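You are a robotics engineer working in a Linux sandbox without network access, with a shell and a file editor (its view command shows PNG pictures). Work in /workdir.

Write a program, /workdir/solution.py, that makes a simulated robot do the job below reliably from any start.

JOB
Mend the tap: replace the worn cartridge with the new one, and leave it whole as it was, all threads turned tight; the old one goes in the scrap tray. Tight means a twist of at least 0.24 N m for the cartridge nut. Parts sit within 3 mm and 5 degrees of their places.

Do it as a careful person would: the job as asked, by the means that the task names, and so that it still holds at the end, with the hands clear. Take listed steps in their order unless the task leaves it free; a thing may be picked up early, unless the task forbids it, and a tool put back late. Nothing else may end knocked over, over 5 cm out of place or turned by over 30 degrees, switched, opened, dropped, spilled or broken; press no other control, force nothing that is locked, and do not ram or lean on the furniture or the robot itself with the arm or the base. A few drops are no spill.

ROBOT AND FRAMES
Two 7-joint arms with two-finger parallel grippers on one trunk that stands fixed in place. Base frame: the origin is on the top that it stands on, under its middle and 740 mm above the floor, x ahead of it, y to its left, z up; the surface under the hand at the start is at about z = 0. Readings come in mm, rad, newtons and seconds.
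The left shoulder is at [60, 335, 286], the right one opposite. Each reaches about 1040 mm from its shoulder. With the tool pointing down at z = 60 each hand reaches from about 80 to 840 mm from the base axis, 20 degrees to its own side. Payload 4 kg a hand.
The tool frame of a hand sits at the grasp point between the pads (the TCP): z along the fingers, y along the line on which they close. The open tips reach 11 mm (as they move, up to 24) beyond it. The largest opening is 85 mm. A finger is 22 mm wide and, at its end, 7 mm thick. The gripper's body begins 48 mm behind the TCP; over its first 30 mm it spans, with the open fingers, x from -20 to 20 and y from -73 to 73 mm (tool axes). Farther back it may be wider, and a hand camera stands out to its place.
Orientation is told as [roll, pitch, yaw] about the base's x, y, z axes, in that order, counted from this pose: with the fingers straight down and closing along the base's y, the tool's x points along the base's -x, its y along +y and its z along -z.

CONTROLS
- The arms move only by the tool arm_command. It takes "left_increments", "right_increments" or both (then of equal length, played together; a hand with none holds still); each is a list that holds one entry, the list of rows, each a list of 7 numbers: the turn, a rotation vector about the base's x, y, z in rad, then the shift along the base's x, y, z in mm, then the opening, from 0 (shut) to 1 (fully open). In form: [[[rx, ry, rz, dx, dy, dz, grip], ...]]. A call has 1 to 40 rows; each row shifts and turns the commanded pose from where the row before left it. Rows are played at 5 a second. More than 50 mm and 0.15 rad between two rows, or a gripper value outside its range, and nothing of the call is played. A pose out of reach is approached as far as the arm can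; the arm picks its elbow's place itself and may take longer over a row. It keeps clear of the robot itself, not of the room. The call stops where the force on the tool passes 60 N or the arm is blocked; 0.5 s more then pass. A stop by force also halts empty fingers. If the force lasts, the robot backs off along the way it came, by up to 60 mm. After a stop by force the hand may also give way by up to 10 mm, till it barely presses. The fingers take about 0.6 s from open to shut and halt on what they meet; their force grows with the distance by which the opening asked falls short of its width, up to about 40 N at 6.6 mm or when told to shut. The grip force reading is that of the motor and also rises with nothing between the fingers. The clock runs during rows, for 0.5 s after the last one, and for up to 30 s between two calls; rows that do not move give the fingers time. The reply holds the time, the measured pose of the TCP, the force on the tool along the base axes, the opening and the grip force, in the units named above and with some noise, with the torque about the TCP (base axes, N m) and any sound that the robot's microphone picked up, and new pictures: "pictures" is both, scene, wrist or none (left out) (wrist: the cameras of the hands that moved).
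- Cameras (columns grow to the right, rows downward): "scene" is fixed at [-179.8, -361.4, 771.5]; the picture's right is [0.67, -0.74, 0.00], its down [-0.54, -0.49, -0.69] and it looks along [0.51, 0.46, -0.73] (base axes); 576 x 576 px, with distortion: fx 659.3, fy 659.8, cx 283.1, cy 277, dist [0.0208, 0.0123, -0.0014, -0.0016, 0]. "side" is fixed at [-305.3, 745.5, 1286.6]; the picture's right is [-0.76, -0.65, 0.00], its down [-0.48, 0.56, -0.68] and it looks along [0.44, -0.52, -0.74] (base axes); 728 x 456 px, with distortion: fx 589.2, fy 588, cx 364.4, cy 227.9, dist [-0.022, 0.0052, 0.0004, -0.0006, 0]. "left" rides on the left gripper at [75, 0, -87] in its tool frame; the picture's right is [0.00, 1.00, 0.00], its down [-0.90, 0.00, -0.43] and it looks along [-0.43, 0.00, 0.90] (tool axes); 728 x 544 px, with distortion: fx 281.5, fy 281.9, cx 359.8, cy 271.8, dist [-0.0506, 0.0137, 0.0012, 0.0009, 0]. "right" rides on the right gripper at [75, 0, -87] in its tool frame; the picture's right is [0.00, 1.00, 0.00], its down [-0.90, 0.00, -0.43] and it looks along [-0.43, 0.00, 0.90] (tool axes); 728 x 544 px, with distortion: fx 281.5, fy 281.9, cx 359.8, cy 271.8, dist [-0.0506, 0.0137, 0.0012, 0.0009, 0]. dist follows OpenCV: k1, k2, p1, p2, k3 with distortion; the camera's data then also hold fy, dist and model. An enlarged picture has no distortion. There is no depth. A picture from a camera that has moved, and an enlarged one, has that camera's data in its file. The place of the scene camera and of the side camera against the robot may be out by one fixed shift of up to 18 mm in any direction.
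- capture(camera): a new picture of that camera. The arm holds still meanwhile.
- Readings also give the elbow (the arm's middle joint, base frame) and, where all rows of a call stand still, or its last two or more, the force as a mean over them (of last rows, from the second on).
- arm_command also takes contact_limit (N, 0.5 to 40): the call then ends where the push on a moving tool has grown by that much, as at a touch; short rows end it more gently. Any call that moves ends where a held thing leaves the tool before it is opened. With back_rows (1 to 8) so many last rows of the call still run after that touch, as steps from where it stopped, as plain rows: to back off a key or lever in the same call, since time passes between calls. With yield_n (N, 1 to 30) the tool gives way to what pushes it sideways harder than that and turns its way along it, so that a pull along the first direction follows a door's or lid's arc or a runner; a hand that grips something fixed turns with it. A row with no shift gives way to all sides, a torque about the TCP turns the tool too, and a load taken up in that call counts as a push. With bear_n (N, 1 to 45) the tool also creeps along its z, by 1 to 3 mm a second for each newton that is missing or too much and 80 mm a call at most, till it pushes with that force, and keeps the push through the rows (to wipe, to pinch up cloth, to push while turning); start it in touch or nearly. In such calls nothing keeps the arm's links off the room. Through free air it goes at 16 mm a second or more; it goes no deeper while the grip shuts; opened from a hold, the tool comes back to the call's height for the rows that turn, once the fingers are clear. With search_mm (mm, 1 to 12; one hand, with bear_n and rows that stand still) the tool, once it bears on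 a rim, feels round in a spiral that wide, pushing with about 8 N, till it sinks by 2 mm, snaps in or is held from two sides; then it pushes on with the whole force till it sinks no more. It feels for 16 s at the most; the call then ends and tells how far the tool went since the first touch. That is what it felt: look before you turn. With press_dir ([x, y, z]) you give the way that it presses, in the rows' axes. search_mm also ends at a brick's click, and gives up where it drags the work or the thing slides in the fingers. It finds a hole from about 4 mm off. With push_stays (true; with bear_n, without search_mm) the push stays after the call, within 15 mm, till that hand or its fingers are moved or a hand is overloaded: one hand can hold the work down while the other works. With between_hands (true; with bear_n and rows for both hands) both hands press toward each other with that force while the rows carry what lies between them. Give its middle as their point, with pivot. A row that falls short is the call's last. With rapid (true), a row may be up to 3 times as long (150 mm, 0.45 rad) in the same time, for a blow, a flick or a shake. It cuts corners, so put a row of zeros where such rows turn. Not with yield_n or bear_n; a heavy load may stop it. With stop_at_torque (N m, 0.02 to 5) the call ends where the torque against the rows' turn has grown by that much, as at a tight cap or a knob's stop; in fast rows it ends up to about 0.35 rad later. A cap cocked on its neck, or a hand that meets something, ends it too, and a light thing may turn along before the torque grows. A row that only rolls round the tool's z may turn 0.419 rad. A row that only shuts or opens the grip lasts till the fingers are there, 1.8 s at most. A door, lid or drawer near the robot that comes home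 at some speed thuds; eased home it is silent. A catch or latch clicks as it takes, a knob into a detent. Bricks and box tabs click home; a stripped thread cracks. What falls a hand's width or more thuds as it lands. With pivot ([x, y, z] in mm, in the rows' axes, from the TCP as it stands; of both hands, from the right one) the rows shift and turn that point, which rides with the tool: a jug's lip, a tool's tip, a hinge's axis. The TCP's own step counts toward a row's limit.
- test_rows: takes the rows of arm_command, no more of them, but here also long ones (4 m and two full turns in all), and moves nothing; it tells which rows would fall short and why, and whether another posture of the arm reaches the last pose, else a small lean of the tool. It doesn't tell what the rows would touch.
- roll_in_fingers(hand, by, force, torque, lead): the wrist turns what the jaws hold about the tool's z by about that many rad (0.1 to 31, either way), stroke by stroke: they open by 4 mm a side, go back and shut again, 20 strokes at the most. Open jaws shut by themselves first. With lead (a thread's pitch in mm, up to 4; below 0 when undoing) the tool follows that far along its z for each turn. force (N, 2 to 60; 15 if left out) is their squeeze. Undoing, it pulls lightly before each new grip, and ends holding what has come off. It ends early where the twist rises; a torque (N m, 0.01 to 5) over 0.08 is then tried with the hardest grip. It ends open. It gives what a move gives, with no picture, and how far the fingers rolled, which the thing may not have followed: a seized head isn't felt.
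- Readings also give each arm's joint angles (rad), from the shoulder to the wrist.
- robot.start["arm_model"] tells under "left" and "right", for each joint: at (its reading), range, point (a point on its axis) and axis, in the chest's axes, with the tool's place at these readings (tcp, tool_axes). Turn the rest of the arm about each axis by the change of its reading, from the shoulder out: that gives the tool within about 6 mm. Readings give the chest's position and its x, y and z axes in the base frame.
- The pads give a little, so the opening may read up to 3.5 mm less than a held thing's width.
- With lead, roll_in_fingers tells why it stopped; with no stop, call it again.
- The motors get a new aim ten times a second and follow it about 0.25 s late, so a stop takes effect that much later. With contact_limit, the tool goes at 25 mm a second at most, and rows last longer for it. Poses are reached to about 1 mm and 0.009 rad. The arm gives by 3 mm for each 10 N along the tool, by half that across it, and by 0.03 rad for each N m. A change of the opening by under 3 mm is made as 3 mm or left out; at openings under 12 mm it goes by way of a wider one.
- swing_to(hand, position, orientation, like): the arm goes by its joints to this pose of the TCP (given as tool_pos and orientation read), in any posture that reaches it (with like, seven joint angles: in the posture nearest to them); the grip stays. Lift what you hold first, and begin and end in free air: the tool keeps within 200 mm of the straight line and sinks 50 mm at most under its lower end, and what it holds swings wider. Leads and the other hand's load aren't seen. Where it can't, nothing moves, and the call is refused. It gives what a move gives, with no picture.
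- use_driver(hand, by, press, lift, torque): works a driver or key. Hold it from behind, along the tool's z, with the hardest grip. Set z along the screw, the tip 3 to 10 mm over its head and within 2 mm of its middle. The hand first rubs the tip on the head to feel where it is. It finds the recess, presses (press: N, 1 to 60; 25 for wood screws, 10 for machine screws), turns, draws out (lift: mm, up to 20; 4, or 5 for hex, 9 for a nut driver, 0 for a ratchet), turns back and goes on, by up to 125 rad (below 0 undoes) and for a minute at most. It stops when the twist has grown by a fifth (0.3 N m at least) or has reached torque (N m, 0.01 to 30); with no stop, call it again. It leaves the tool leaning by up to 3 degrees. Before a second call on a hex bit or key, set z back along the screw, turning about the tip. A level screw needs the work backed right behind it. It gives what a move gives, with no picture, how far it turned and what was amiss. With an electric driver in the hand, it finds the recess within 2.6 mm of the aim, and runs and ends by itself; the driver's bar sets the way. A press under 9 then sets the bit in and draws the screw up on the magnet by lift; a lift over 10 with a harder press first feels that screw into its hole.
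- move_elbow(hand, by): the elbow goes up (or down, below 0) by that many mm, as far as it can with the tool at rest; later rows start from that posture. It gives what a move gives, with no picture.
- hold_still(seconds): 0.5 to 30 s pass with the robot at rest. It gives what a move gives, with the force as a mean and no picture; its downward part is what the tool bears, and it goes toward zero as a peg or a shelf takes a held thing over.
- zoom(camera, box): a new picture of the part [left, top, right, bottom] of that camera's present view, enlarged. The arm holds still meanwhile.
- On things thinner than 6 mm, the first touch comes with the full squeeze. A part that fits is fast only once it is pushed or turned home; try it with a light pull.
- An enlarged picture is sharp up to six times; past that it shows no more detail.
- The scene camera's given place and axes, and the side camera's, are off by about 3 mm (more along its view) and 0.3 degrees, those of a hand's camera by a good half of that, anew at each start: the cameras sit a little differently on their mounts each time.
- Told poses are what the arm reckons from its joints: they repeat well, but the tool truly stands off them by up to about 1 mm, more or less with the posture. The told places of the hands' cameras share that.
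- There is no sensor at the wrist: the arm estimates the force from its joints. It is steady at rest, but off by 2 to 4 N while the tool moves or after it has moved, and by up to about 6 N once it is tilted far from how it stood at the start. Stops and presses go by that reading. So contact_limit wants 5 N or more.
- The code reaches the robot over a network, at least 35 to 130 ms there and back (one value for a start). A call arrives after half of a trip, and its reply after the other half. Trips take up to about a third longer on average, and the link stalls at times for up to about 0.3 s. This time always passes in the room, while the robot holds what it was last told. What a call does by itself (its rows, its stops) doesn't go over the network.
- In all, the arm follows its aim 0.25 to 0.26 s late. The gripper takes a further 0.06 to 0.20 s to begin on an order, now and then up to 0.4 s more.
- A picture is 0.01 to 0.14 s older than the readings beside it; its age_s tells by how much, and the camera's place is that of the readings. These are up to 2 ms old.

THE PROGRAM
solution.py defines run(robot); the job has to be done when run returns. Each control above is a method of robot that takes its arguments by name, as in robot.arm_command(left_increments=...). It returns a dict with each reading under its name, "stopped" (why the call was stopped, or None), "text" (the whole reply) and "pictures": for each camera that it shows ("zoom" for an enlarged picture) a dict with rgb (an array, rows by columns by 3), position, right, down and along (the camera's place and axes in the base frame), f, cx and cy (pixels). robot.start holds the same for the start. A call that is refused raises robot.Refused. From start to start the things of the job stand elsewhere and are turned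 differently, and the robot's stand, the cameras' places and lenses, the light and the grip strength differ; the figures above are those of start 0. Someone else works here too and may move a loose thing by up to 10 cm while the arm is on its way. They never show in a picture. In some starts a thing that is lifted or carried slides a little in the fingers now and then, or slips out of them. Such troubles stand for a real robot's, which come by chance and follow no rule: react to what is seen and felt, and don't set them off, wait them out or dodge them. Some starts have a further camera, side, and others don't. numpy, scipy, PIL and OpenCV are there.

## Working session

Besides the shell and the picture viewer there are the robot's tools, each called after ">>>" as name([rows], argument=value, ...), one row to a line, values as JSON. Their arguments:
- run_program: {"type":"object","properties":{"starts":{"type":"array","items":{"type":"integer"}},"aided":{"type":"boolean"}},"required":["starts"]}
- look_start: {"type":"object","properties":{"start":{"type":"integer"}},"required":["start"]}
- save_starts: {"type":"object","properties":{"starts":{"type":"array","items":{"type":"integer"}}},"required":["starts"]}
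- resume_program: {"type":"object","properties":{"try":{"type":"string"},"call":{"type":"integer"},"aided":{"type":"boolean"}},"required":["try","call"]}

Start 0 reads:
t: 0.0
left_tool_pos: [418.2, 192.0, 359.5]
left_orientation: [-0.002, -0.002, 0.0]
left_wrist_force: [0.0, 0.0, 0.0]
left_moment: [0.0, 0.0, 0.0]
left_gripper_width: 85.3
left_gripper_force: 0.1
left_joint angles: [-0.049, 0.204, -0.518, 1.491, 0.101, 1.473, 2.67]
left_elbow: [141.9, 340.2, 699.2]
right_tool_pos: [353.7, -129.3, 414.2]
right_orientation: [0.002, 0.0, 0.0]
right_wrist_force: [0.0, 0.0, 0.0]
right_moment: [0.0, 0.0, 0.0]
right_gripper_width: 85.3
right_gripper_force: 0.0
right_joint angles: [0.215, 0.122, -0.445, 1.4, 0.052, 1.632, 2.489]
right_elbow: [107.8, -325.9, 704.0]
chest position: [-0.1, -0.1, 285.8]
chest axes: [[1.0, 0.0, 0.0], [0.0, 1.0, 0.0], [0.0, 0.0, 1.0]]
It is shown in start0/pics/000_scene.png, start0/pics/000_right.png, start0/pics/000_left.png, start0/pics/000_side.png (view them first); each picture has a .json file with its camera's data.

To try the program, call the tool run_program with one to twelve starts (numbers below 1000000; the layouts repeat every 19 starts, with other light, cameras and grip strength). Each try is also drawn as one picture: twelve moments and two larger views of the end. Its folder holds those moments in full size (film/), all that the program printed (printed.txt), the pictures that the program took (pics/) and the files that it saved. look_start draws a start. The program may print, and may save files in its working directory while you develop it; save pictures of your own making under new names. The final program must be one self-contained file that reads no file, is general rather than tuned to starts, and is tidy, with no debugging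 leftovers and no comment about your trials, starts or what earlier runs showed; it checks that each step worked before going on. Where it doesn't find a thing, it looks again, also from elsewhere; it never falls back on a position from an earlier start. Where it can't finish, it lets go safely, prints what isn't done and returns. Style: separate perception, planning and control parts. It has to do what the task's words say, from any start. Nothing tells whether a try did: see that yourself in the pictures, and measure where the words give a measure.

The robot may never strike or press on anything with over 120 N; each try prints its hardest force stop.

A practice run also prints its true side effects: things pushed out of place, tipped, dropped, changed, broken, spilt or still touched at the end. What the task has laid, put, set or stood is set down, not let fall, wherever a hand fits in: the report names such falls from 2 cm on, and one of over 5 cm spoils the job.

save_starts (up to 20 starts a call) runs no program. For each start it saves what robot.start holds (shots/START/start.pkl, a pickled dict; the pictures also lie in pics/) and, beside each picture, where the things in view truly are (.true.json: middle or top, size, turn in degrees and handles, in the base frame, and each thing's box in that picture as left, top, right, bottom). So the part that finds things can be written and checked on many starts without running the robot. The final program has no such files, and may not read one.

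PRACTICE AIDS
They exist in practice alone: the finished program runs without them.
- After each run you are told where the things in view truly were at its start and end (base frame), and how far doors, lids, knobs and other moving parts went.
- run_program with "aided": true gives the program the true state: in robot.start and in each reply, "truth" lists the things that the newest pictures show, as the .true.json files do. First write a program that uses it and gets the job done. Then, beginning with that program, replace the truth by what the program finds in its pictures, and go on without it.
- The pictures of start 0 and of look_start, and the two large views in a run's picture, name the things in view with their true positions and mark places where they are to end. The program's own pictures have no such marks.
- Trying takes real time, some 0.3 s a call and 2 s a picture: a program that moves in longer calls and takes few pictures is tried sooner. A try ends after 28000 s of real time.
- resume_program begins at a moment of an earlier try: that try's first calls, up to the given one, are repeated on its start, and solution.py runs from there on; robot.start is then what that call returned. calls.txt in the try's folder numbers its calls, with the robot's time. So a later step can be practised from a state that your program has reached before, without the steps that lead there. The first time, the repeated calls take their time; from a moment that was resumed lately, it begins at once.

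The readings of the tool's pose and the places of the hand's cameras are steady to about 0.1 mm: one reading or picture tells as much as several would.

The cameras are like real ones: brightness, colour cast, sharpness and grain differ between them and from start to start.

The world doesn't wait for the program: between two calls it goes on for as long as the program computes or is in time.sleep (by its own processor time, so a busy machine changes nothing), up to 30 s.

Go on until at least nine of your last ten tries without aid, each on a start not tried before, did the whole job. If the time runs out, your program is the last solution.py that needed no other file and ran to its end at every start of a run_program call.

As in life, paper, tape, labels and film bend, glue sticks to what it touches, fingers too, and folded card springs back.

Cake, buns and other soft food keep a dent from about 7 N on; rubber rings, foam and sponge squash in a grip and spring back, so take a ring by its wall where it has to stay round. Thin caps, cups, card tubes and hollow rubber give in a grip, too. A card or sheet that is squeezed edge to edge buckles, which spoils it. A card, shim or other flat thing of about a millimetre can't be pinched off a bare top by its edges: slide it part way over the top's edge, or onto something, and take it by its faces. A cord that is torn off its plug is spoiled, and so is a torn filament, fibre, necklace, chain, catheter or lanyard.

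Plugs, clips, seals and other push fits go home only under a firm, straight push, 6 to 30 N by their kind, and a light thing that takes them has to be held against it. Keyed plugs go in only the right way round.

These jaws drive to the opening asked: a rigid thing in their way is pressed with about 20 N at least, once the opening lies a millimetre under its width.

```bash
cd /workdir; ls -laR . | head -50; cat start0/pics/*.json; nproc; free -g; python3 -c "import cv2,scipy,numpy;print(cv2.__version__,scipy.__version__,numpy.__version__)"; pip list 2>/dev/null
```

```text
.:
total 16
drwxr-xr-x  4 agent agent 4096 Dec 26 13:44 .
drwxr-xr-x 22 root  root  4096 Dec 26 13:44 ..
drwxr-xr-x  2 agent agent 4096 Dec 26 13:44 pics
drwxr-xr-x  3 agent agent 4096 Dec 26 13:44 start0

./pics:
total 8
drwxr-xr-x 2 agent agent 4096 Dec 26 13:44 .
drwxr-xr-x 4 agent agent 4096 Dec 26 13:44 ..

./start0:
total 12
drwxr-xr-x 3 agent agent 4096 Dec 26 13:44 .
drwxr-xr-x 4 agent agent 4096 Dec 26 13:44 ..
drwxr-xr-x 2 agent agent 4096 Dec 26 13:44 pics

./start0/pics:
total 1964
drwxr-xr-x 2 agent agent   4096 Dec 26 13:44 .
drwxr-xr-x 3 agent agent   4096 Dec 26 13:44 ..
-rw-r--r-- 1 agent agent    268 Jan  1  1970 000_left.json
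-rw-r--r-- 1 agent agent 540197 Jan  1  1970 000_left.png
-rw-r--r-- 1 agent agent    271 Jan  1  1970 000_right.json
-rw-r--r-- 1 agent agent 434568 Jan  1  1970 000_right.png
-rw-r--r-- 1 agent agent    276 Jan  1  1970 000_scene.json
-rw-r--r-- 1 agent agent 515139 Jan  1  1970 000_scene.png
-rw-r--r-- 1 agent agent    276 Jan  1  1970 000_side.json
-rw-r--r-- 1 agent agent 487640 Jan  1  1970 000_side.png
{"position": [342.2, 192.8, 446.4], "right": [-0.0005, 1.0, -0.0003], "down": [0.9017, 0.0006, 0.4324], "along": [0.4324, 0.0, -0.9017], "f": 281.5, "cx": 359.8, "cy": 271.8, "fy": 281.9, "dist": [-0.0506, 0.0137, 0.0012, 0.0009, 0], "model": "radial", "age_s": 0.029}{"position": [278.3, -129.5, 502.0], "right": [0.0004, 1.0, 0.0014], "down": [0.9025, -0.0009, 0.4307], "along": [0.4307, 0.0012, -0.9025], "f": 281.5, "cx": 359.8, "cy": 271.8, "fy": 281.9, "dist": [-0.0506, 0.0137, 0.0012, 0.0009, 0], "model": "radial", "age_s": 0.037}{"position": [-179.8, -361.4, 771.5], "right": [0.6696, -0.7428, 0.0], "down": [-0.5389, -0.4858, -0.6882], "along": [0.5112, 0.4608, -0.7255], "f": 659.3, "cx": 283.1, "cy": 277.0, "fy": 659.8, "dist": [0.0208, 0.0123, -0.0014, -0.0016, 0], "model": "radial", "age_s": 0.102}{"position": [-305.3, 745.5, 1286.6], "right": [-0.7636, -0.6457, 0.0], "down": [-0.4762, 0.5632, -0.6753], "along": [0.4361, -0.5157, -0.7375], "f": 589.2, "cx": 364.4, "cy": 227.9, "fy": 588.0, "dist": [-0.022, 0.0052, 0.0004, -0.0006, 0], "model": "radial", "age_s": 0.073}2
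               total        used        free      shared  buff/cache   available
Mem:               3           0           3           0           0           3
Swap:              0           0           0
4.12.0 1.16.1 2.3.5
```

View /workdir/start0/pics/000_scene.png

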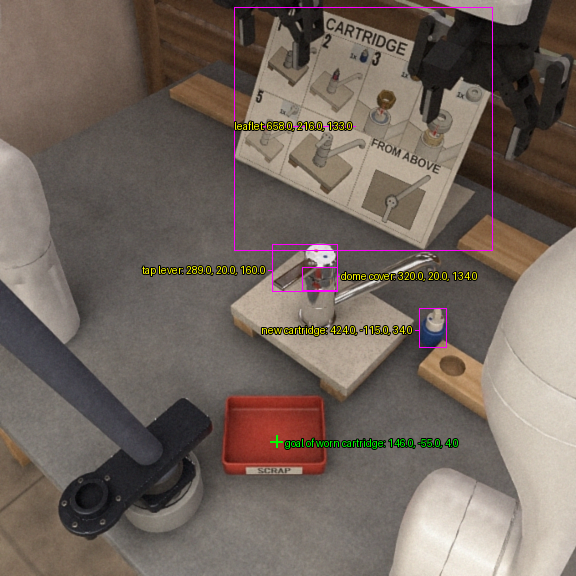

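View /workdir/start0/pics/000_right.png

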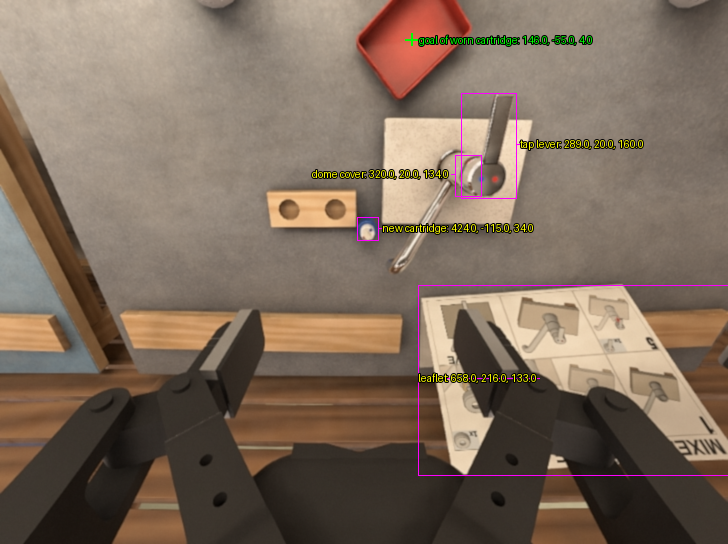

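View /workdir/start0/pics/000_left.png

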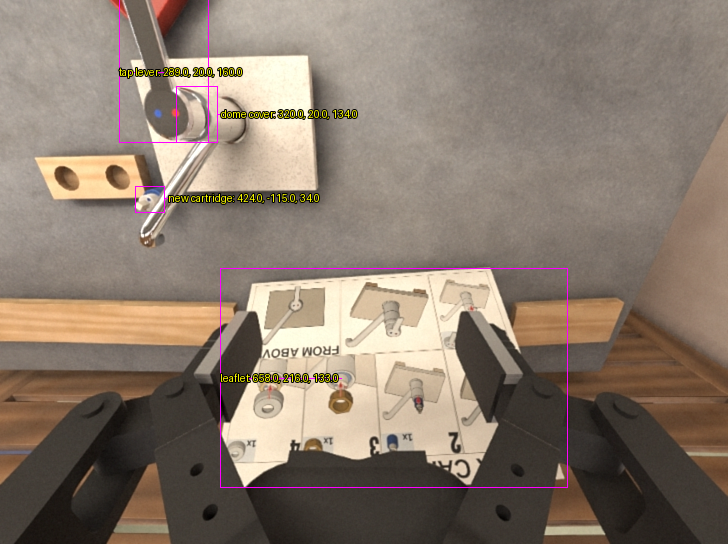

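View /workdir/start0/pics/000_side.png

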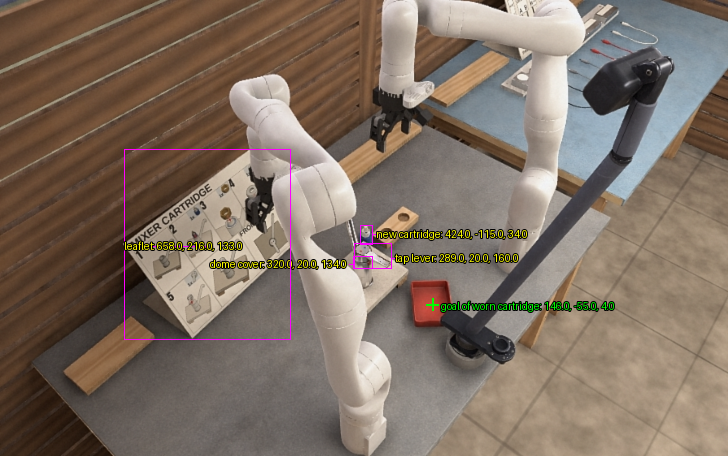

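>>> save_starts(starts=[0,1,2,3,4,5,6,7,8,9,10,11,12,13,14,15,16,17,18])

```text
shots/0: start.pkl, pics/000_scene.true.json, pics/000_right.true.json, pics/000_left.true.json, pics/000_side.true.json
shots/1: start.pkl, pics/000_scene.true.json, pics/000_right.true.json, pics/000_left.true.json, pics/000_side.true.json
shots/2: start.pkl, pics/000_scene.true.json, pics/000_right.true.json, pics/000_left.true.json, pics/000_side.true.json
shots/3: start.pkl, pics/000_scene.true.json, pics/000_right.true.json, pics/000_left.true.json, pics/000_side.true.json
shots/4: start.pkl, pics/000_scene.true.json, pics/000_right.true.json, pics/000_left.true.json, pics/000_side.true.json
shots/5: start.pkl, pics/000_scene.true.json, pics/000_right.true.json, pics/000_left.true.json, pics/000_side.true.json
shots/6: start.pkl, pics/000_scene.true.json, pics/000_right.true.json, pics/000_left.true.json, pics/000_side.true.json
shots/7: start.pkl, pics/000_scene.true.json, pics/000_right.true.json, pics/000_left.true.json, pics/000_side.true.json
shots/8: start.pkl, pics/000_scene.true.json, pics/000_right.true.json, pics/000_left.true.json, pics/000_side.true.json
shots/9: start.pkl, pics/000_scene.true.json, pics/000_right.true.json, pics/000_left.true.json, pics/000_side.true.json
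shots/10: start.pkl, pics/000_scene.true.json, pics/000_right.true.json, pics/000_left.true.json, pics/000_side.true.json
shots/11: start.pkl, pics/000_scene.true.json, pics/000_right.true.json, pics/000_left.true.json, pics/000_side.true.json
shots/12: start.pkl, pics/000_scene.true.json, pics/000_right.true.json, pics/000_left.true.json, pics/000_side.true.json
shots/13: start.pkl, pics/000_scene.true.json, pics/000_right.true.json, pics/000_left.true.json, pics/000_side.true.json
shots/14: start.pkl, pics/000_scene.true.json, pics/000_right.true.json, pics/000_left.true.json, pics/000_side.true.json
shots/15: start.pkl, pics/000_scene.true.json, pics/000_right.true.json, pics/000_left.true.json, pics/000_side.true.json
shots/16: start.pkl, pics/000_scene.true.json, pics/000_right.true.json, pics/000_left.true.json, pics/000_side.true.json
shots/17: start.pkl, pics/000_scene.true.json, pics/000_right.true.json, pics/000_left.true.json, pics/000_side.true.json
shots/18: start.pkl, pics/000_scene.true.json, pics/000_right.true.json, pics/000_left.true.json, pics/000_side.true.json
```

```bash
cd /workdir; cat > solution.py <<'E'
from PIL import Image
def run(robot):
    print(robot.start.keys())
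    print(robot.start['text'])
    print(robot.start.get('truth'))
    for i,b in enumerate([[230,0,500,270],[240,20,375,155],[350,40,485,175],[230,90,365,225],[350,120,485,255],[260,230,380,350],[390,290,490,390]]):
        r=robot.zoom(camera='scene',box=b)
        print(r['text'])
        print({k:v for k,v in r['pictures']['zoom'].items() if k!='rgb'}, r['pictures']['zoom']['rgb'].shape)
E
```

```text
(no output)
```

>>> run_program(starts=[0], aided=true)

```text
start 0: the program ran to its end; ended at 1 s after 7 calls; force stops 0; side effects: none; picture: runs/002_start0/film.png
truly, at the start (base frame, mm): new cartridge middle [424.0, -115.0, 34.0], turned 140.0 degrees; dome cover middle [320.0, 20.0, 134.0], turned -90.0 degrees; tap lever middle [289.0, 20.0, 160.0], turned -90.0 degrees; scrap top [146.0, -55.0, 4.0], turned -48.0 degrees; leaflet middle [658.0, 216.0, 133.0], turned -86.0 degrees
truly, at the end (base frame, mm): new cartridge middle [424.0, -115.0, 34.0], turned 140.0 degrees; dome cover middle [320.0, 20.0, 134.0], turned -90.0 degrees; tap lever middle [289.0, 20.0, 160.0], turned -90.0 degrees; scrap top [146.0, -55.0, 4.0], turned -48.0 degrees; leaflet middle [658.0, 216.0, 133.0], turned -86.0 degrees
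 48.0, 18.0], 'yaw': -90.0, 'tilt': 0, 'foot_top_z': [125.0, 144.0]}, {'name': 'tap lever', 'centre': [289.0, 20.0, 160.0], 'size': [45.0, 108.0, 32.0], 'yaw': -90.0, 'tilt': 0, 'foot_top_z': [144.0, 176.0]}, {'name': 'scrap', 'top': [146.0, -55.0, 4.0], 'size': [124.0, 94.0], 'yaw': -48.0}, {'name': 'leaflet', 'centre': [658.0, 216.0, 133.0], 'size': [420.0, 193.0, 265.0], 'yaw': -86.0, 'tilt': 0, 'foot_top_z': [0.0, 265.0]}]
2.14 times; it has an f, cx and cy of its own
{'position': array([-179.8, -361.4,  771.5]), 'right': array([ 0.6696, -0.7428,  0.    ]), 'down': array([-0.5389, -0.4858, -0.6882]), 'along': array([ 0.5112,  0.4608, -0.7255]), 'f': 1407.9, 'cx': 113.2, 'cy': 589.1, 'age_s': 0.051} (576, 576, 3)
4.27 times; it has an f, cx and cy of its own
{'position': array([-179.8, -361.4,  771.5]), 'right': array([ 0.6696, -0.7428,  0.    ]), 'down': array([-0.5389, -0.4858, -0.6882]), 'along': array([ 0.5112,  0.4608, -0.7255]), 'f': 2816.7, 'cx': 183.7, 'cy': 1093.7, 'age_s': 0.047} (576, 576, 3)
4.27 times; it has an f, cx and cy of its own
{'position': array([-179.8, -361.4,  771.5]), 'right': array([ 0.6696, -0.7428,  0.    ]), 'down': array([-0.5389, -0.4858, -0.6882]), 'along': array([ 0.5112,  0.4608, -0.7255]), 'f': 2816.7, 'cx': -285.5, 'cy': 1008.7, 'age_s': 0.09} (576, 576, 3)
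4.27 times; it has an f, cx and cy of its own
{'position': array([-179.8, -361.4,  771.5]), 'right': array([ 0.6696, -0.7428,  0.    ]), 'down': array([-0.5389, -0.4858, -0.6882]), 'along': array([ 0.5112,  0.4608, -0.7255]), 'f': 2815.0, 'cx': 226.3, 'cy': 796.6, 'age_s': 0.087} (576, 576, 3)
4.27 times; it has an f, cx and cy of its own
{'position': array([-179.8, -361.4,  771.5]), 'right': array([ 0.6696, -0.7428,  0.    ]), 'down': array([-0.5389, -0.4858, -0.6882]), 'along': array([ 0.5112,  0.4608, -0.7255]), 'f': 2815.0, 'cx': -285.6, 'cy': 668.6, 'age_s': 0.073} (576, 576, 3)
4.80 times; it has an f, cx and cy of its own
{'position': array([-179.8, -361.4,  771.5]), 'right': array([ 0.6696, -0.7428,  0.    ]), 'down': array([-0.5389, -0.4858, -0.6882]), 'along': array([ 0.5112,  0.4608, -0.7255]), 'f': 3163.0, 'cx': 110.7, 'cy': 225.5, 'age_s': 0.059} (576, 576, 3)
5.76 times; it has an f, cx and cy of its own
{'position': array([-179.8, -361.4,  771.5]), 'right': array([ 0.6696, -0.7428,  0.    ]), 'down': array([-0.5389, -0.4858, -0.6882]), 'along': array([ 0.5112,  0.4608, -0.7255]), 'f': 3798.7, 'cx': -615.7, 'cy': -75.1, 'age_s': 0.045} (576, 576, 3)
```

```bash
cd /workdir; ls -R runs | head -60; cat runs/002_start0/printed.txt | head -40; cat shots/0/pics/000_right.true.json
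```

```text
runs:
002_start0

runs/002_start0:
calls.txt
film
film.png
pics
printed.txt
solution.py

runs/002_start0/film:
00_0s.png
01_0s.png
02_0s.png
03_0s.png
04_0s.png
05_0s.png
06_1s.png
07_1s.png
08_1s.png
09_1s.png
10_1s.png
11_1s.png

runs/002_start0/pics:
000_left.json
000_left.png
000_right.json
000_right.png
000_scene.json
000_scene.png
000_side.json
000_side.png
001_zoom.json
001_zoom.png
002_zoom.json
002_zoom.png
003_zoom.json
003_zoom.png
004_zoom.json
004_zoom.png
005_zoom.json
005_zoom.png
006_zoom.json
006_zoom.png
007_zoom.json
007_zoom.png
dict_keys(['stopped', 'text', 't', 'left_tool_pos', 'left_orientation', 'left_wrist_force', 'left_moment', 'left_gripper_width', 'left_gripper_force', 'left_joint angles', 'left_elbow', 'right_tool_pos', 'right_orientation', 'right_wrist_force', 'right_moment', 'right_gripper_width', 'right_gripper_force', 'right_joint angles', 'right_elbow', 'chest position', 'chest axes', 'truth', 'pictures', 'arm_model'])
t: 0.0
left_tool_pos: [418.2, 192.0, 359.5]
left_orientation: [-0.002, -0.002, 0.0]
left_wrist_force: [0.0, 0.0, 0.0]
left_moment: [0.0, 0.0, 0.0]
left_gripper_width: 85.3
left_gripper_force: 0.1
left_joint angles: [-0.049, 0.204, -0.518, 1.491, 0.101, 1.473, 2.67]
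left_elbow: [141.9, 340.2, 699.2]
right_tool_pos: [353.7, -129.3, 414.2]
right_orientation: [0.002, 0.0, 0.0]
right_wrist_force: [0.0, 0.0, 0.0]
right_moment: [0.0, 0.0, 0.0]
right_gripper_width: 85.3
right_gripper_force: 0.0
right_joint angles: [0.215, 0.122, -0.445, 1.4, 0.052, 1.632, 2.489]
right_elbow: [107.8, -325.9, 704.0]
chest position: [-0.1, -0.1, 285.8]
chest axes: [[1.0, 0.0, 0.0], [0.0, 1.0, 0.0], [0.0, 0.0, 1.0]]
[{'name': 'new cartridge', 'centre': [424.0, -115.0, 34.0], 'size': [35.0, 35.0, 68.0], 'yaw': 140.0, 'tilt': 0, 'foot_top_z': [0.0, 68.0]}, {'name': 'dome cover', 'centre': [320.0, 20.0, 134.0], 'size': [48.0, 48.0, 18.0], 'yaw': -90.0, 'tilt': 0, 'foot_top_z': [125.0, 144.0]}, {'name': 'tap lever', 'centre': [289.0, 20.0, 160.0], 'size': [45.0, 108.0, 32.0], 'yaw': -90.0, 'tilt': 0, 'foot_top_z': [144.0, 176.0]}, {'name': 'scrap', 'top': [146.0, -55.0, 4.0], 'size': [124.0, 94.0], 'yaw': -48.0}, {'name': 'leaflet', 'centre': [658.0, 216.0, 133.0], 'size': [420.0, 193.0, 265.0], 'yaw': -86.0, 'tilt': 0, 'foot_top_z': [0.0, 265.0]}]
2.14 times; it has an f, cx and cy of its own
{'position': array([-179.8, -361.4,  771.5]), 'right': array([ 0.6696, -0.7428,  0.    ]), 'down': array([-0.5389, -0.4858, -0.6882]), 'along': array([ 0.5112,  0.4608, -0.7255]), 'f': 1407.9, 'cx': 113.2, 'cy': 589.1, 'age_s': 0.051} (576, 576, 3)
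4.27 times; it has an f, cx and cy of its own
{'position': array([-179.8, -361.4,  771.5]), 'right': array([ 0.6696, -0.7428,  0.    ]), 'down': array([-0.5389, -0.4858, -0.6882]), 'along': array([ 0.5112,  0.4608, -0.7255]), 'f': 2816.7, 'cx': 183.7, 'cy': 1093.7, 'age_s': 0.047} (576, 576, 3)
4.27 times; it has an f, cx and cy of its own
{'position': array([-179.8, -361.4,  771.5]), 'right': array([ 0.6696, -0.7428,  0.    ]), 'down': array([-0.5389, -0.4858, -0.6882]), 'along': array([ 0.5112,  0.4608, -0.7255]), 'f': 2816.7, 'cx': -285.5, 'cy': 1008.7, 'age_s': 0.09} (576, 576, 3)
4.27 times; it has an f, cx and cy of its own
{'position': array([-179.8, -361.4,  771.5]), 'right': array([ 0.6696, -0.7428,  0.    ]), 'down': array([-0.5389, -0.4858, -0.6882]), 'along': array([ 0.5112,  0.4608, -0.7255]), 'f': 2815.0, 'cx': 226.3, 'cy': 796.6, 'age_s': 0.087} (576, 576, 3)
4.27 times; it has an f, cx and cy of its own
{'position': array([-179.8, -361.4,  771.5]), 'right': array([ 0.6696, -0.7428,  0.    ]), 'down': array([-0.5389, -0.4858, -0.6882]), 'along': array([ 0.5112,  0.4608, -0.7255]), 'f': 2815.0, 'cx': -285.6, 'cy': 668.6, 'age_s': 0.073} (576, 576, 3)
4.80 times; it has an f, cx and cy of its own
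{'position': array([-179.8, -361.4,  771.5]), 'right': array([ 0.6696, -0.7428,  0.    ]), 'down': array([-0.5389, -0.4858, -0.6882]), 'along': array([ 0.5112,  0.4608, -0.7255]), 'f': 3163.0, 'cx': 110.7, 'cy': 225.5, 'age_s': 0.059} (576, 576, 3)
5.76 times; it has an f, cx and cy of its own
{'position': array([-179.8, -361.4,  771.5]), 'right': array([ 0.6696, -0.7428,  0.    ]), 'down': array([-0.5389, -0.4858, -0.6882]), 'along': array([ 0.5112,  0.4608, -0.7255]), 'f': 3798.7, 'cx': -615.7, 'cy': -75.1, 'age_s': 0.045} (576, 576, 3)
{"time_s": 0.0, "things": [{"name": "new cartridge", "centre": [424.0, -115.0, 34.0], "size": [35.0, 35.0, 68.0], "yaw": 140.0, "tilt": 0, "foot_top_z": [0.0, 68.0], "box": [357, 217, 378, 240]}, {"name": "dome cover", "centre": [320.0, 20.0, 134.0], "size": [48.0, 48.0, 18.0], "yaw": -90.0, "tilt": 0, "foot_top_z": [125.0, 144.0], "box": [455, 155, 481, 196]}, {"name": "tap lever", "centre": [289.0, 20.0, 160.0], "size": [45.0, 108.0, 32.0], "yaw": -90.0, "tilt": 0, "foot_top_z": [144.0, 176.0], "box": [461, 93, 516, 198]}, {"name": "scrap", "top": [146.0, -55.0, 4.0], "size": [124.0, 94.0], "yaw": -48.0}, {"name": "leaflet", "centre": [658.0, 216.0, 133.0], "size": [420.0, 193.0, 265.0], "yaw": -86.0, "tilt": 0, "foot_top_z": [0.0, 265.0], "box": [418, 285, 733, 475]}]}
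```

View /workdir/runs/002_start0/pics/001_zoom.png

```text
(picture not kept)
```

```bash
cd /workdir; cat > mont.py <<'E'
import sys
from PIL import Image, ImageDraw
def mont(out, files, cols, w=None, labels=True):
    ims=[Image.open(f).convert('RGB') if isinstance(f,str) else Image.fromarray(f) for f in files]
    if w: ims=[i.resize((w,int(i.height*w/i.width)),Image.LANCZOS) for i in ims]
    W=max(i.width for i in ims);H=max(i.height for i in ims)
    rows=(len(ims)+cols-1)//cols
    M=Image.new('RGB',(W*cols,H*rows))
    for k,i in enumerate(ims):
        if labels and isinstance(files[k],str):
            ImageDraw.Draw(i).text((3,3),files[k][-34:],fill=(255,255,0))
        M.paste(i,((k%cols)*W,(k//cols)*H))
    M.save(out)
if __name__=='__main__':
    mont(sys.argv[1],sys.argv[4:],int(sys.argv[2]),int(sys.argv[3]) or None)
E
python3 mont.py m.png 3 0 runs/002_start0/pics/00[2-7]_zoom.png
```

```text
(no output)
```

View /workdir/m.png

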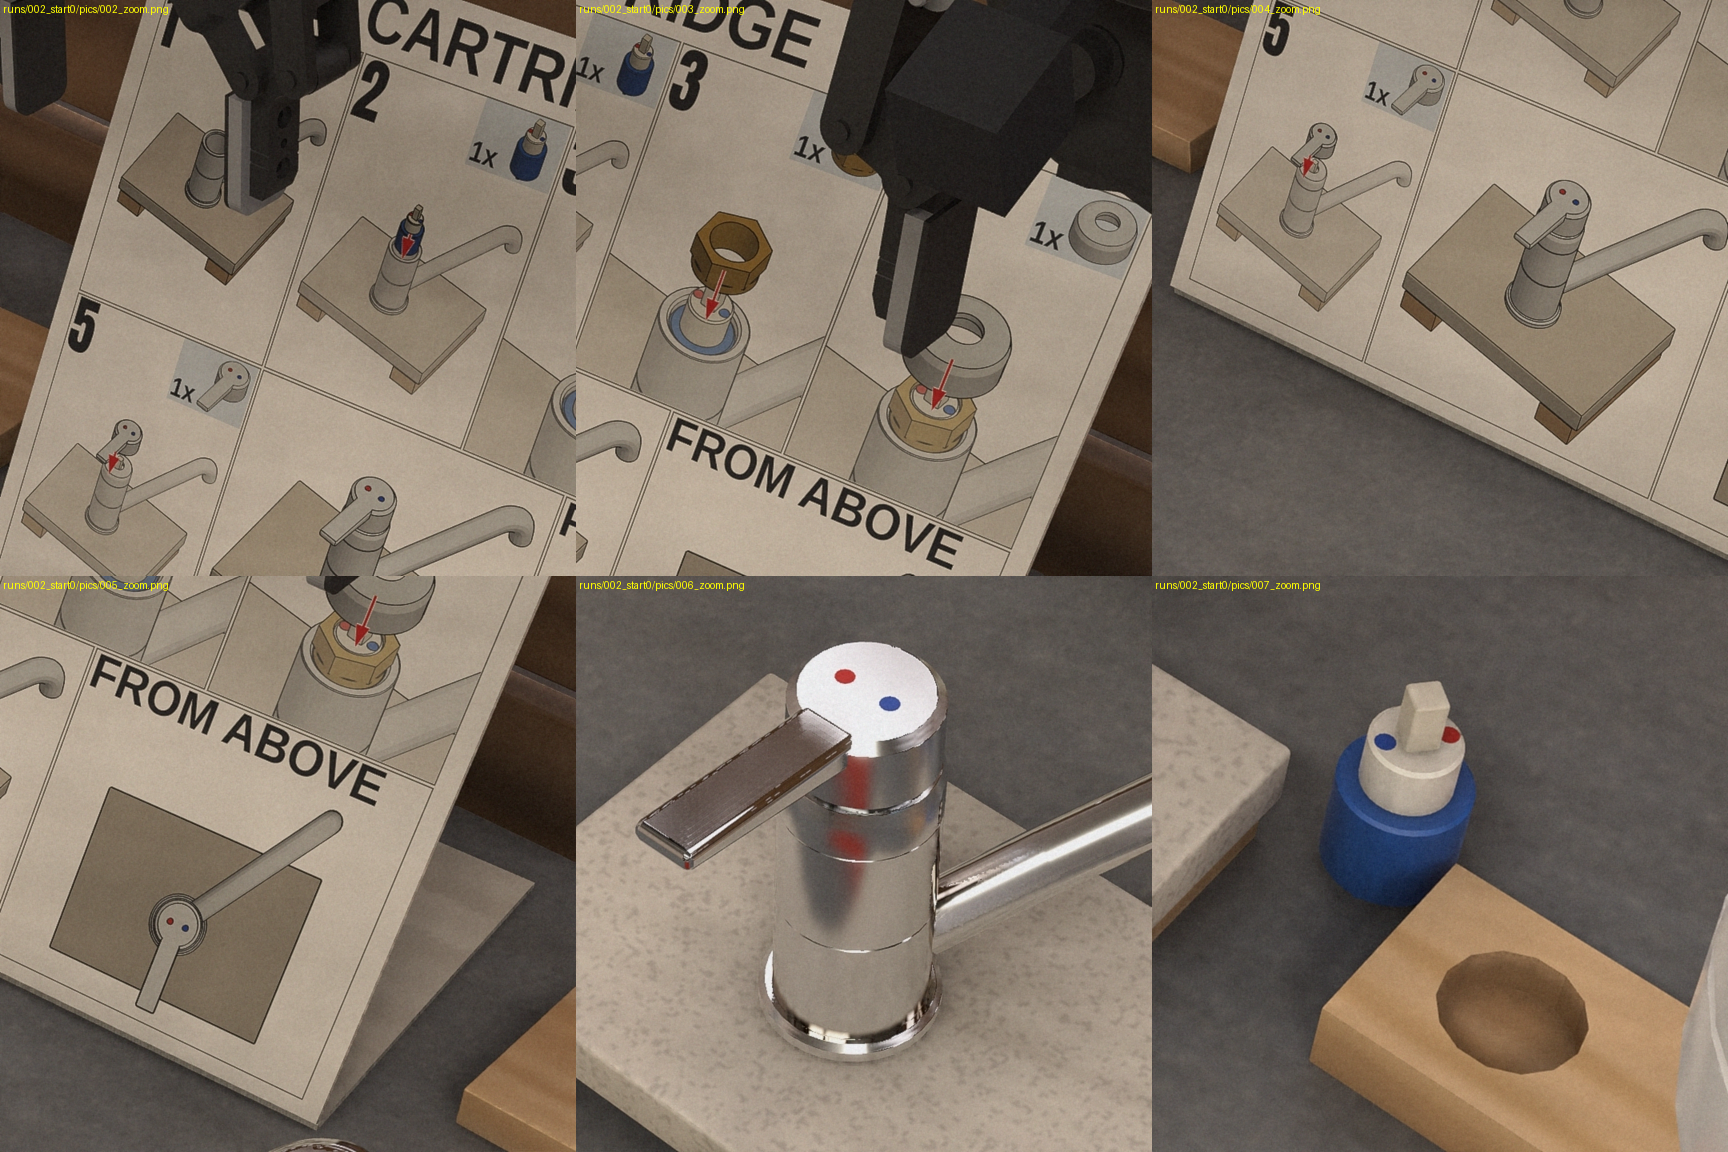

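```bash
cd /workdir; python3 mont.py m.png 5 400 $(for i in $(seq 0 18); do echo shots/$i/pics/000_scene.png; done); python3 mont.py m2.png 4 500 $(for i in $(seq 0 18); do echo shots/$i/pics/000_right.png; done); python3 - <<'E'
import json,pickle,glob
for i in range(19):
    d={}
    for f in glob.glob(f'shots/{i}/pics/*.true.json'):
        for t in json.load(open(f))['things']: d[t['name']]=t
    s=pickle.load(open(f'shots/{i}/start.pkl','rb'))
    print(i,s['left_tool_pos'],s['right_tool_pos'],s['chest position'],list(s['pictures']), s['pictures']['scene']['position'])
    for k,t in d.items(): print('    ',k,t.get('centre',t.get('top')),t['size'],t['yaw'],t.get('foot_top_z'))
print(s['arm_model'])
print({k:v for k,v in s['pictures']['left'].items() if k!='rgb'})
E
```

```text
0 [418.2, 192.0, 359.5] [353.7, -129.3, 414.2] [-0.1, -0.1, 285.8] ['scene', 'right', 'left', 'side'] [-179.8 -361.4  771.5]
     new cartridge [424.0, -115.0, 34.0] [35.0, 35.0, 68.0] 140.0 [0.0, 68.0]
     dome cover [320.0, 20.0, 134.0] [48.0, 48.0, 18.0] -90.0 [125.0, 144.0]
     tap lever [289.0, 20.0, 160.0] [45.0, 108.0, 32.0] -90.0 [144.0, 176.0]
     scrap [146.0, -55.0, 4.0] [124.0, 94.0] -48.0 None
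     leaflet [658.0, 216.0, 133.0] [420.0, 193.0, 265.0] -86.0 [0.0, 265.0]
1 [293.2, 236.1, 426.9] [366.3, -84.6, 385.4] [-0.0, -0.1, 285.7] ['scene', 'right', 'left', 'side'] [-463.2 -161.6  832.7]
     new cartridge [299.0, -90.0, 34.0] [35.0, 35.0, 68.0] -72.0 [0.0, 68.0]
     dome cover [320.0, 120.0, 134.0] [48.0, 48.0, 18.0] -90.0 [125.0, 144.0]
     tap lever [289.0, 120.0, 160.0] [45.0, 108.0, 32.0] -90.0 [144.0, 176.0]
     scrap [179.0, 18.0, 4.0] [124.0, 94.0] -92.0 None
     scrap tray [179.0, 18.0, 15.0] [130.0, 100.0, 30.0] -92.0 [0.0, 30.0]
2 [431.0, 331.0, 394.0] [367.8, -79.0, 374.6] [0.0, 0.0, 285.9] ['scene', 'right', 'left', 'side'] [-618.2 -482.3  934.2]
     new cartridge [555.0, -47.0, 34.0] [35.0, 35.0, 68.0] 108.0 [0.0, 68.0]
     dome cover [320.0, 120.0, 134.0] [48.0, 48.0, 18.0] -90.0 [125.0, 144.0]
     tap lever [289.0, 120.0, 160.0] [45.0, 108.0, 32.0] -90.0 [144.0, 176.0]
     scrap [188.0, -75.0, 4.0] [124.0, 94.0] -111.0 None
     leaflet [650.0, 306.0, 133.0] [420.0, 193.0, 265.0] -85.0 [0.0, 265.0]
     scrap tray [188.0, -75.0, 15.0] [130.0, 100.0, 30.0] -111.0 [0.0, 30.0]
3 [540.4, -57.7, 310.3] [343.4, -524.6, 359.7] [0.1, -0.1, 285.8] ['scene', 'right', 'left', 'side'] [  868.9 -1713.3  1557.1]
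     new cartridge [441.0, -275.0, 34.0] [35.0, 35.0, 68.0] 19.0 [-4.0, 73.0]
     dome cover [354.0, -184.0, 134.0] [48.0, 48.0, 18.0] -45.0 [125.0, 144.0]
     tap lever [331.0, -206.0, 160.0] [45.0, 108.0, 32.0] -45.0 [144.0, 176.0]
     scrap [264.0, -486.0, 4.0] [124.0, 94.0] -63.0 None
     leaflet [390.0, 123.0, 133.0] [420.0, 193.0, 265.0] -31.0 [0.0, 265.0]
     scrap tray [264.0, -486.0, 15.0] [130.0, 100.0, 30.0] -63.0 [0.0, 30.0]
4 [540.1, 60.1, 352.2] [364.0, -281.4, 385.7] [-0.1, -0.0, 285.7] ['scene', 'right', 'left', 'side'] [-453.4 -350.4  887.1]
     new cartridge [499.0, -266.0, 34.0] [35.0, 35.0, 68.0] 74.0 [0.0, 68.0]
     dome cover [270.0, -30.0, 134.0] [48.0, 48.0, 18.0] -90.0 [125.0, 144.0]
     tap lever [239.0, -30.0, 160.0] [45.0, 108.0, 32.0] -90.0 [144.0, 176.0]
     scrap [53.0, -142.0, 4.0] [124.0, 94.0] -105.0 None
     leaflet [582.0, 164.0, 133.0] [420.0, 193.0, 265.0] -79.0 [0.0, 265.0]
5 [335.7, 169.0, 385.1] [351.1, -135.5, 433.0] [0.1, -0.1, 285.9] ['scene', 'right', 'left', 'side'] [-546.7 -210.7  743.2]
     new cartridge [339.0, -117.0, 34.0] [35.0, 35.0, 68.0] 54.0 [0.0, 68.0]
     dome cover [320.0, 20.0, 134.0] [48.0, 48.0, 18.0] -90.0 [125.0, 144.0]
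     tap lever [289.0, 20.0, 160.0] [45.0, 108.0, 32.0] -90.0 [144.0, 176.0]
     scrap [149.0, -21.0, 4.0] [124.0, 94.0] -72.0 None
     leaflet [575.0, 222.0, 133.0] [420.0, 193.0, 265.0] -98.0 [0.0, 265.0]
6 [311.3, 210.6, 407.3] [365.2, -90.5, 386.2] [-0.1, 0.3, 285.9] ['scene', 'right', 'left', 'side'] [-341.7 -223.8  974.4]
     new cartridge [272.0, -8.0, 34.0] [35.0, 35.0, 68.0] -170.0 [0.0, 68.0]
     dome cover [320.0, 120.0, 134.0] [48.0, 48.0, 18.0] -90.0 [125.0, 144.0]
     tap lever [289.0, 120.0, 160.0] [45.0, 108.0, 32.0] -90.0 [144.0, 176.0]
     scrap [194.0, -139.0, 4.0] [124.0, 94.0] -63.0 None
     scrap tray [194.0, -139.0, 15.0] [130.0, 100.0, 30.0] -63.0 [0.0, 30.0]
     leaflet [563.0, 340.0, 133.0] [420.0, 193.0, 265.0] -83.0 [0.0, 265.0]
7 [336.0, 169.9, 391.6] [431.9, -158.7, 363.1] [-0.1, 0.0, 286.0] ['scene', 'right', 'left', 'side'] [-331.9 -292.1  895.5]
     new cartridge [526.0, -124.0, 34.0] [35.0, 35.0, 68.0] 44.0 [0.0, 68.0]
     dome cover [320.0, 120.0, 134.0] [48.0, 48.0, 18.0] -90.0 [125.0, 144.0]
     tap lever [289.0, 120.0, 160.0] [45.0, 108.0, 32.0] -90.0 [144.0, 176.0]
     scrap [163.0, -150.0, 4.0] [124.0, 94.0] -78.0 None
     pine offcut [660.0, -240.0, 10.0] [600.0, 90.0, 19.0] -91.0 [0.0, 19.0]
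     scrap tray [163.0, -150.0, 15.0] [130.0, 100.0, 30.0] -78.0 [0.0, 30.0]
8 [291.8, 237.8, 427.8] [375.2, -30.8, 309.8] [0.1, 0.1, 285.8] ['scene', 'right', 'left', 'side'] [-404.8  270.4  813.3]
     new cartridge [250.0, -147.0, 17.0] [35.0, 35.0, 68.0] -138.0 [-3.0, 38.0]
     dome cover [240.0, 71.0, 134.0] [48.0, 48.0, 18.0] -135.0 [125.0, 144.0]
     tap lever [218.0, 93.0, 160.0] [45.0, 108.0, 32.0] -135.0 [144.0, 176.0]
     scrap [84.0, 164.0, 4.0] [124.0, 94.0] -114.0 None
     leaflet [623.0, -31.0, 133.0] [420.0, 193.0, 265.0] -141.0 [0.0, 265.0]
9 [460.1, 17.8, 367.8] [367.9, -399.7, 430.5] [0.0, 0.0, 286.0] ['scene', 'right', 'left', 'side'] [-556.5 -442.9  823.2]
     new cartridge [217.0, -106.0, 34.0] [35.0, 35.0, 68.0] -130.0 [0.0, 68.0]
     dome cover [320.0, -80.0, 134.0] [48.0, 48.0, 18.0] -90.0 [125.0, 144.0]
     tap lever [289.0, -80.0, 160.0] [45.0, 108.0, 32.0] -90.0 [144.0, 176.0]
     scrap [69.0, -157.0, 4.0] [124.0, 94.0] -101.0 None
     leaflet [632.0, 102.0, 133.0] [420.0, 193.0, 265.0] -99.0 [0.0, 265.0]
10 [379.0, 538.5, 397.5] [376.5, 1.9, 337.8] [0.1, -0.1, 285.7] ['scene', 'right', 'left', 'side'] [-332.3 -243.7  707. ]
     new cartridge [347.0, 77.0, 34.0] [35.0, 35.0, 68.0] -86.0 [0.0, 68.0]
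     dome cover [320.0, 220.0, 134.0] [48.0, 48.0, 18.0] -90.0 [125.0, 144.0]
     tap lever [289.0, 220.0, 160.0] [45.0, 108.0, 32.0] -90.0 [144.0, 176.0]
     scrap [44.0, 169.0, 4.0] [124.0, 94.0] -79.0 None
     leaflet [606.0, 405.0, 133.0] [420.0, 193.0, 265.0] -100.0 [0.0, 265.0]
11 [415.1, 197.2, 342.0] [357.8, -115.6, 389.0] [-0.1, -0.1, 285.8] ['scene', 'right', 'left', 'side'] [-388.8 -426.6 1343. ]
     new cartridge [290.0, -115.0, 34.0] [35.0, 35.0, 68.0] -21.0 [0.0, 68.0]
     dome cover [270.0, 70.0, 134.0] [48.0, 48.0, 18.0] -90.0 [125.0, 144.0]
     tap lever [239.0, 70.0, 160.0] [45.0, 108.0, 32.0] -90.0 [144.0, 176.0]
     scrap [39.0, -166.0, 4.0] [124.0, 94.0] -113.0 None
     leaflet [514.0, 272.0, 133.0] [420.0, 193.0, 265.0] -80.0 [0.0, 265.0]
12 [380.0, 498.3, 420.8] [375.6, 20.6, 310.8] [0.2, -0.0, 285.9] ['scene', 'right', 'left', 'side'] [-1509.4   -18.9  1099.7]
     new cartridge [262.0, 59.0, 34.0] [35.0, 35.0, 68.0] 15.0 [0.0, 68.0]
     dome cover [270.0, 270.0, 134.0] [48.0, 48.0, 18.0] -90.0 [125.0, 144.0]
     tap lever [239.0, 270.0, 160.0] [45.0, 108.0, 32.0] -90.0 [144.0, 176.0]
     scrap [2.0, 151.0, 4.0] [124.0, 94.0] -55.0 None
     leaflet [557.0, 454.0, 133.0] [420.0, 193.0, 265.0] -105.0 [0.0, 265.0]
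     pine offcut [610.0, -90.0, 10.0] [600.0, 90.0, 19.0] -91.0 [0.0, 19.0]
13 [318.4, 200.3, 403.2] [360.1, -109.6, 391.0] [-0.1, -0.0, 285.9] ['scene', 'right', 'left', 'side'] [-570.2 -417.8 1123.2]
     new cartridge [448.0, -128.0, 34.0] [35.0, 35.0, 68.0] 133.0 [0.0, 68.0]
     dome cover [320.0, 120.0, 134.0] [48.0, 48.0, 18.0] -90.0 [125.0, 144.0]
     tap lever [289.0, 120.0, 160.0] [45.0, 108.0, 32.0] -90.0 [144.0, 176.0]
     scrap [171.0, -95.0, 4.0] [124.0, 94.0] -68.0 None
     leaflet [578.0, 324.0, 133.0] [420.0, 193.0, 265.0] -81.0 [0.0, 265.0]
     scrap tray [171.0, -95.0, 15.0] [130.0, 100.0, 30.0] -68.0 [0.0, 30.0]
14 [369.7, -70.8, 424.0] [317.9, -331.3, 386.3] [-0.0, -0.1, 285.7] ['scene', 'right', 'left', 'side'] [  -99.5 -2021.4  1514.9]
     new cartridge [465.0, -266.0, 34.0] [35.0, 35.0, 68.0] 57.0 [0.0, 68.0]
     dome cover [354.0, -184.0, 134.0] [48.0, 48.0, 18.0] -45.0 [125.0, 144.0]
     tap lever [331.0, -206.0, 160.0] [45.0, 108.0, 32.0] -45.0 [144.0, 176.0]
     scrap [241.0, -477.0, 4.0] [124.0, 94.0] -41.0 None
     leaflet [413.0, 130.0, 133.0] [420.0, 193.0, 265.0] -49.0 [0.0, 265.0]
     scrap tray [241.0, -477.0, 15.0] [130.0, 100.0, 30.0] -41.0 [0.0, 30.0]
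15 [460.1, 289.7, 347.3] [453.2, -80.8, 372.5] [-0.1, 0.2, 285.8] ['scene', 'right', 'left', 'side'] [-562.6 -568.  1009.5]
     new cartridge [230.0, -42.0, 34.0] [35.0, 35.0, 68.0] 134.0 [0.0, 68.0]
     dome cover [320.0, 120.0, 134.0] [48.0, 48.0, 18.0] -90.0 [125.0, 144.0]
     tap lever [289.0, 120.0, 160.0] [45.0, 108.0, 32.0] -90.0 [144.0, 176.0]
     scrap [112.0, -113.0, 4.0] [124.0, 94.0] -75.0 None
     leaflet [581.0, 312.0, 133.0] [420.0, 193.0, 265.0] -93.0 [0.0, 265.0]
     pine offcut [660.0, -240.0, 10.0] [600.0, 90.0, 19.0] -91.0 [0.0, 19.0]
16 [361.7, 104.0, 396.3] [327.2, -186.1, 406.5] [-0.1, -0.2, 285.7] ['scene', 'right', 'left', 'side'] [-408.1 -468.7 1209.1]
     new cartridge [318.0, -118.0, 34.0] [35.0, 35.0, 68.0] 51.0 [0.0, 68.0]
     dome cover [320.0, 20.0, 134.0] [48.0, 48.0, 18.0] -90.0 [125.0, 144.0]
     tap lever [289.0, 20.0, 160.0] [45.0, 108.0, 32.0] -90.0 [144.0, 176.0]
     scrap [89.0, -145.0, 4.0] [124.0, 94.0] -90.0 None
     leaflet [615.0, 228.0, 133.0] [420.0, 193.0, 265.0] -101.0 [0.0, 265.0]
17 [541.1, 41.6, 346.7] [369.4, -273.8, 344.5] [-0.1, 0.0, 285.8] ['scene', 'right', 'left', 'side'] [-714.2 -570.2 1538.7]
     new cartridge [441.0, -120.0, 34.0] [35.0, 35.0, 68.0] -93.0 [0.0, 68.0]
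     dome cover [320.0, -80.0, 134.0] [48.0, 48.0, 18.0] -90.0 [125.0, 144.0]
     tap lever [289.0, -80.0, 160.0] [45.0, 108.0, 32.0] -90.0 [144.0, 176.0]
     scrap [181.0, -165.0, 4.0] [124.0, 94.0] -88.0 None
     leaflet [616.0, 118.0, 133.0] [420.0, 193.0, 265.0] -84.0 [0.0, 265.0]
     scrap tray [181.0, -165.0, 15.0] [130.0, 100.0, 30.0] -88.0 [0.0, 30.0]
18 [369.3, -71.9, 425.3] [352.9, -468.3, 366.3] [-0.1, -0.1, 285.9] ['scene', 'right', 'left', 'side'] [ 904.6 -323.1 1251.6]
     new cartridge [327.0, -347.0, 34.0] [35.0, 35.0, 68.0] 169.0 [0.0, 68.0]
     dome cover [354.0, -184.0, 134.0] [48.0, 48.0, 18.0] -45.0 [125.0, 144.0]
     tap lever [331.0, -206.0, 160.0] [45.0, 108.0, 32.0] -45.0 [144.0, 176.0]
     scrap [238.0, -447.0, 4.0] [124.0, 94.0] -6.0 None
     scrap tray [238.0, -447.0, 15.0] [130.0, 100.0, 30.0] -6.0 [0.0, 30.0]
     leaflet [382.0, 136.0, 133.0] [420.0, 193.0, 265.0] -35.0 [0.0, 265.0]
{'left': {'at': [0.81821, 0.51574, -0.21433, 0.80076, 0.10891, 1.83364, 2.16473], 'range': [[-3.05433, 3.05433], [-2.19911, 2.19911], [-3.05433, 3.05433], [0.03491, 2.53073], [-3.05433, 3.05433], [-2.04204, 2.04204], [-3.05433, 3.05433]], 'point': [[60.0, 330.0, -128.3], [63.9, 333.7, 0.0], [139.5, 262.3, 183.1], [205.1, 183.2, 366.7], [312.4, 13.0, 421.5], [369.5, -71.9, 449.0], [369.3, -72.0, 281.6]], 'axis': [[0.0, 0.0, -1.0], [0.7299, 0.6836, 0.0], [0.3371, -0.36, 0.8699], [0.8396, 0.5329, -0.1049], [0.5404, -0.8003, 0.2596], [0.8287, 0.5596, 0.0001], [0.0, 0.0002, -1.0]], 'slides': [False, False, False, False, False, False, False], 'tcp': [369.3, -71.9, 139.5], 'tool_axes': [[-1.0, 0.0, 0.0], [0.0, 1.0, 0.0002], [0.0, 0.0002, -1.0]]}, 'right': {'at': [-0.23911, 0.01972, 0.21276, 1.64881, -0.00471, 1.47253, -2.6906], 'range': [[-3.05433, 3.05433], [-2.19911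, 2.19911], [-3.05433, 3.05433], [0.03491, 2.53073], [-3.05433, 3.05433], [-2.04204, 2.04204], [-3.05433, 3.05433]], 'point': [[60.0, -330.0, -128.3], [58.7, -335.2, 0.0], [61.3, -342.4, 210.4], [68.1, -337.6, 420.7], [257.5, -422.6, 400.4], [352.4, -468.5, 390.1], [352.6, -468.3, 222.7]], 'axis': [[0.0, 0.0, 1.0], [0.2368, 0.9716, 0.0], [-0.0192, 0.0047, -0.9998], [0.4366, 0.8996, -0.0042], [-0.8952, 0.4349, 0.0972], [0.437, 0.8994, 0.0006], [-0.001, -0.0001, 1.0]], 'slides': [False, False, False, False, False, False, False], 'tcp': [352.7, -468.3, 80.6], 'tool_axes': [[-1.0, 0.0013, -0.001], [0.0013, 1.0, 0.0001], [0.001, 0.0001, -1.0]]}}
{'position': array([293.5, -72.9, 512.5]), 'right': array([-7.e-04,  1.e+00,  1.e-04]), 'down': array([9.025e-01, 5.000e-04, 4.307e-01]), 'along': array([ 4.307e-01,  4.000e-04, -9.025e-01]), 'f': 281.5, 'cx': 359.8, 'cy': 271.8, 'fy': 281.9, 'dist': array([-0.0506,  0.0137,  0.0012,  0.0009,  0.    ]), 'model': 'radial', 'age_s': 0.044}
```

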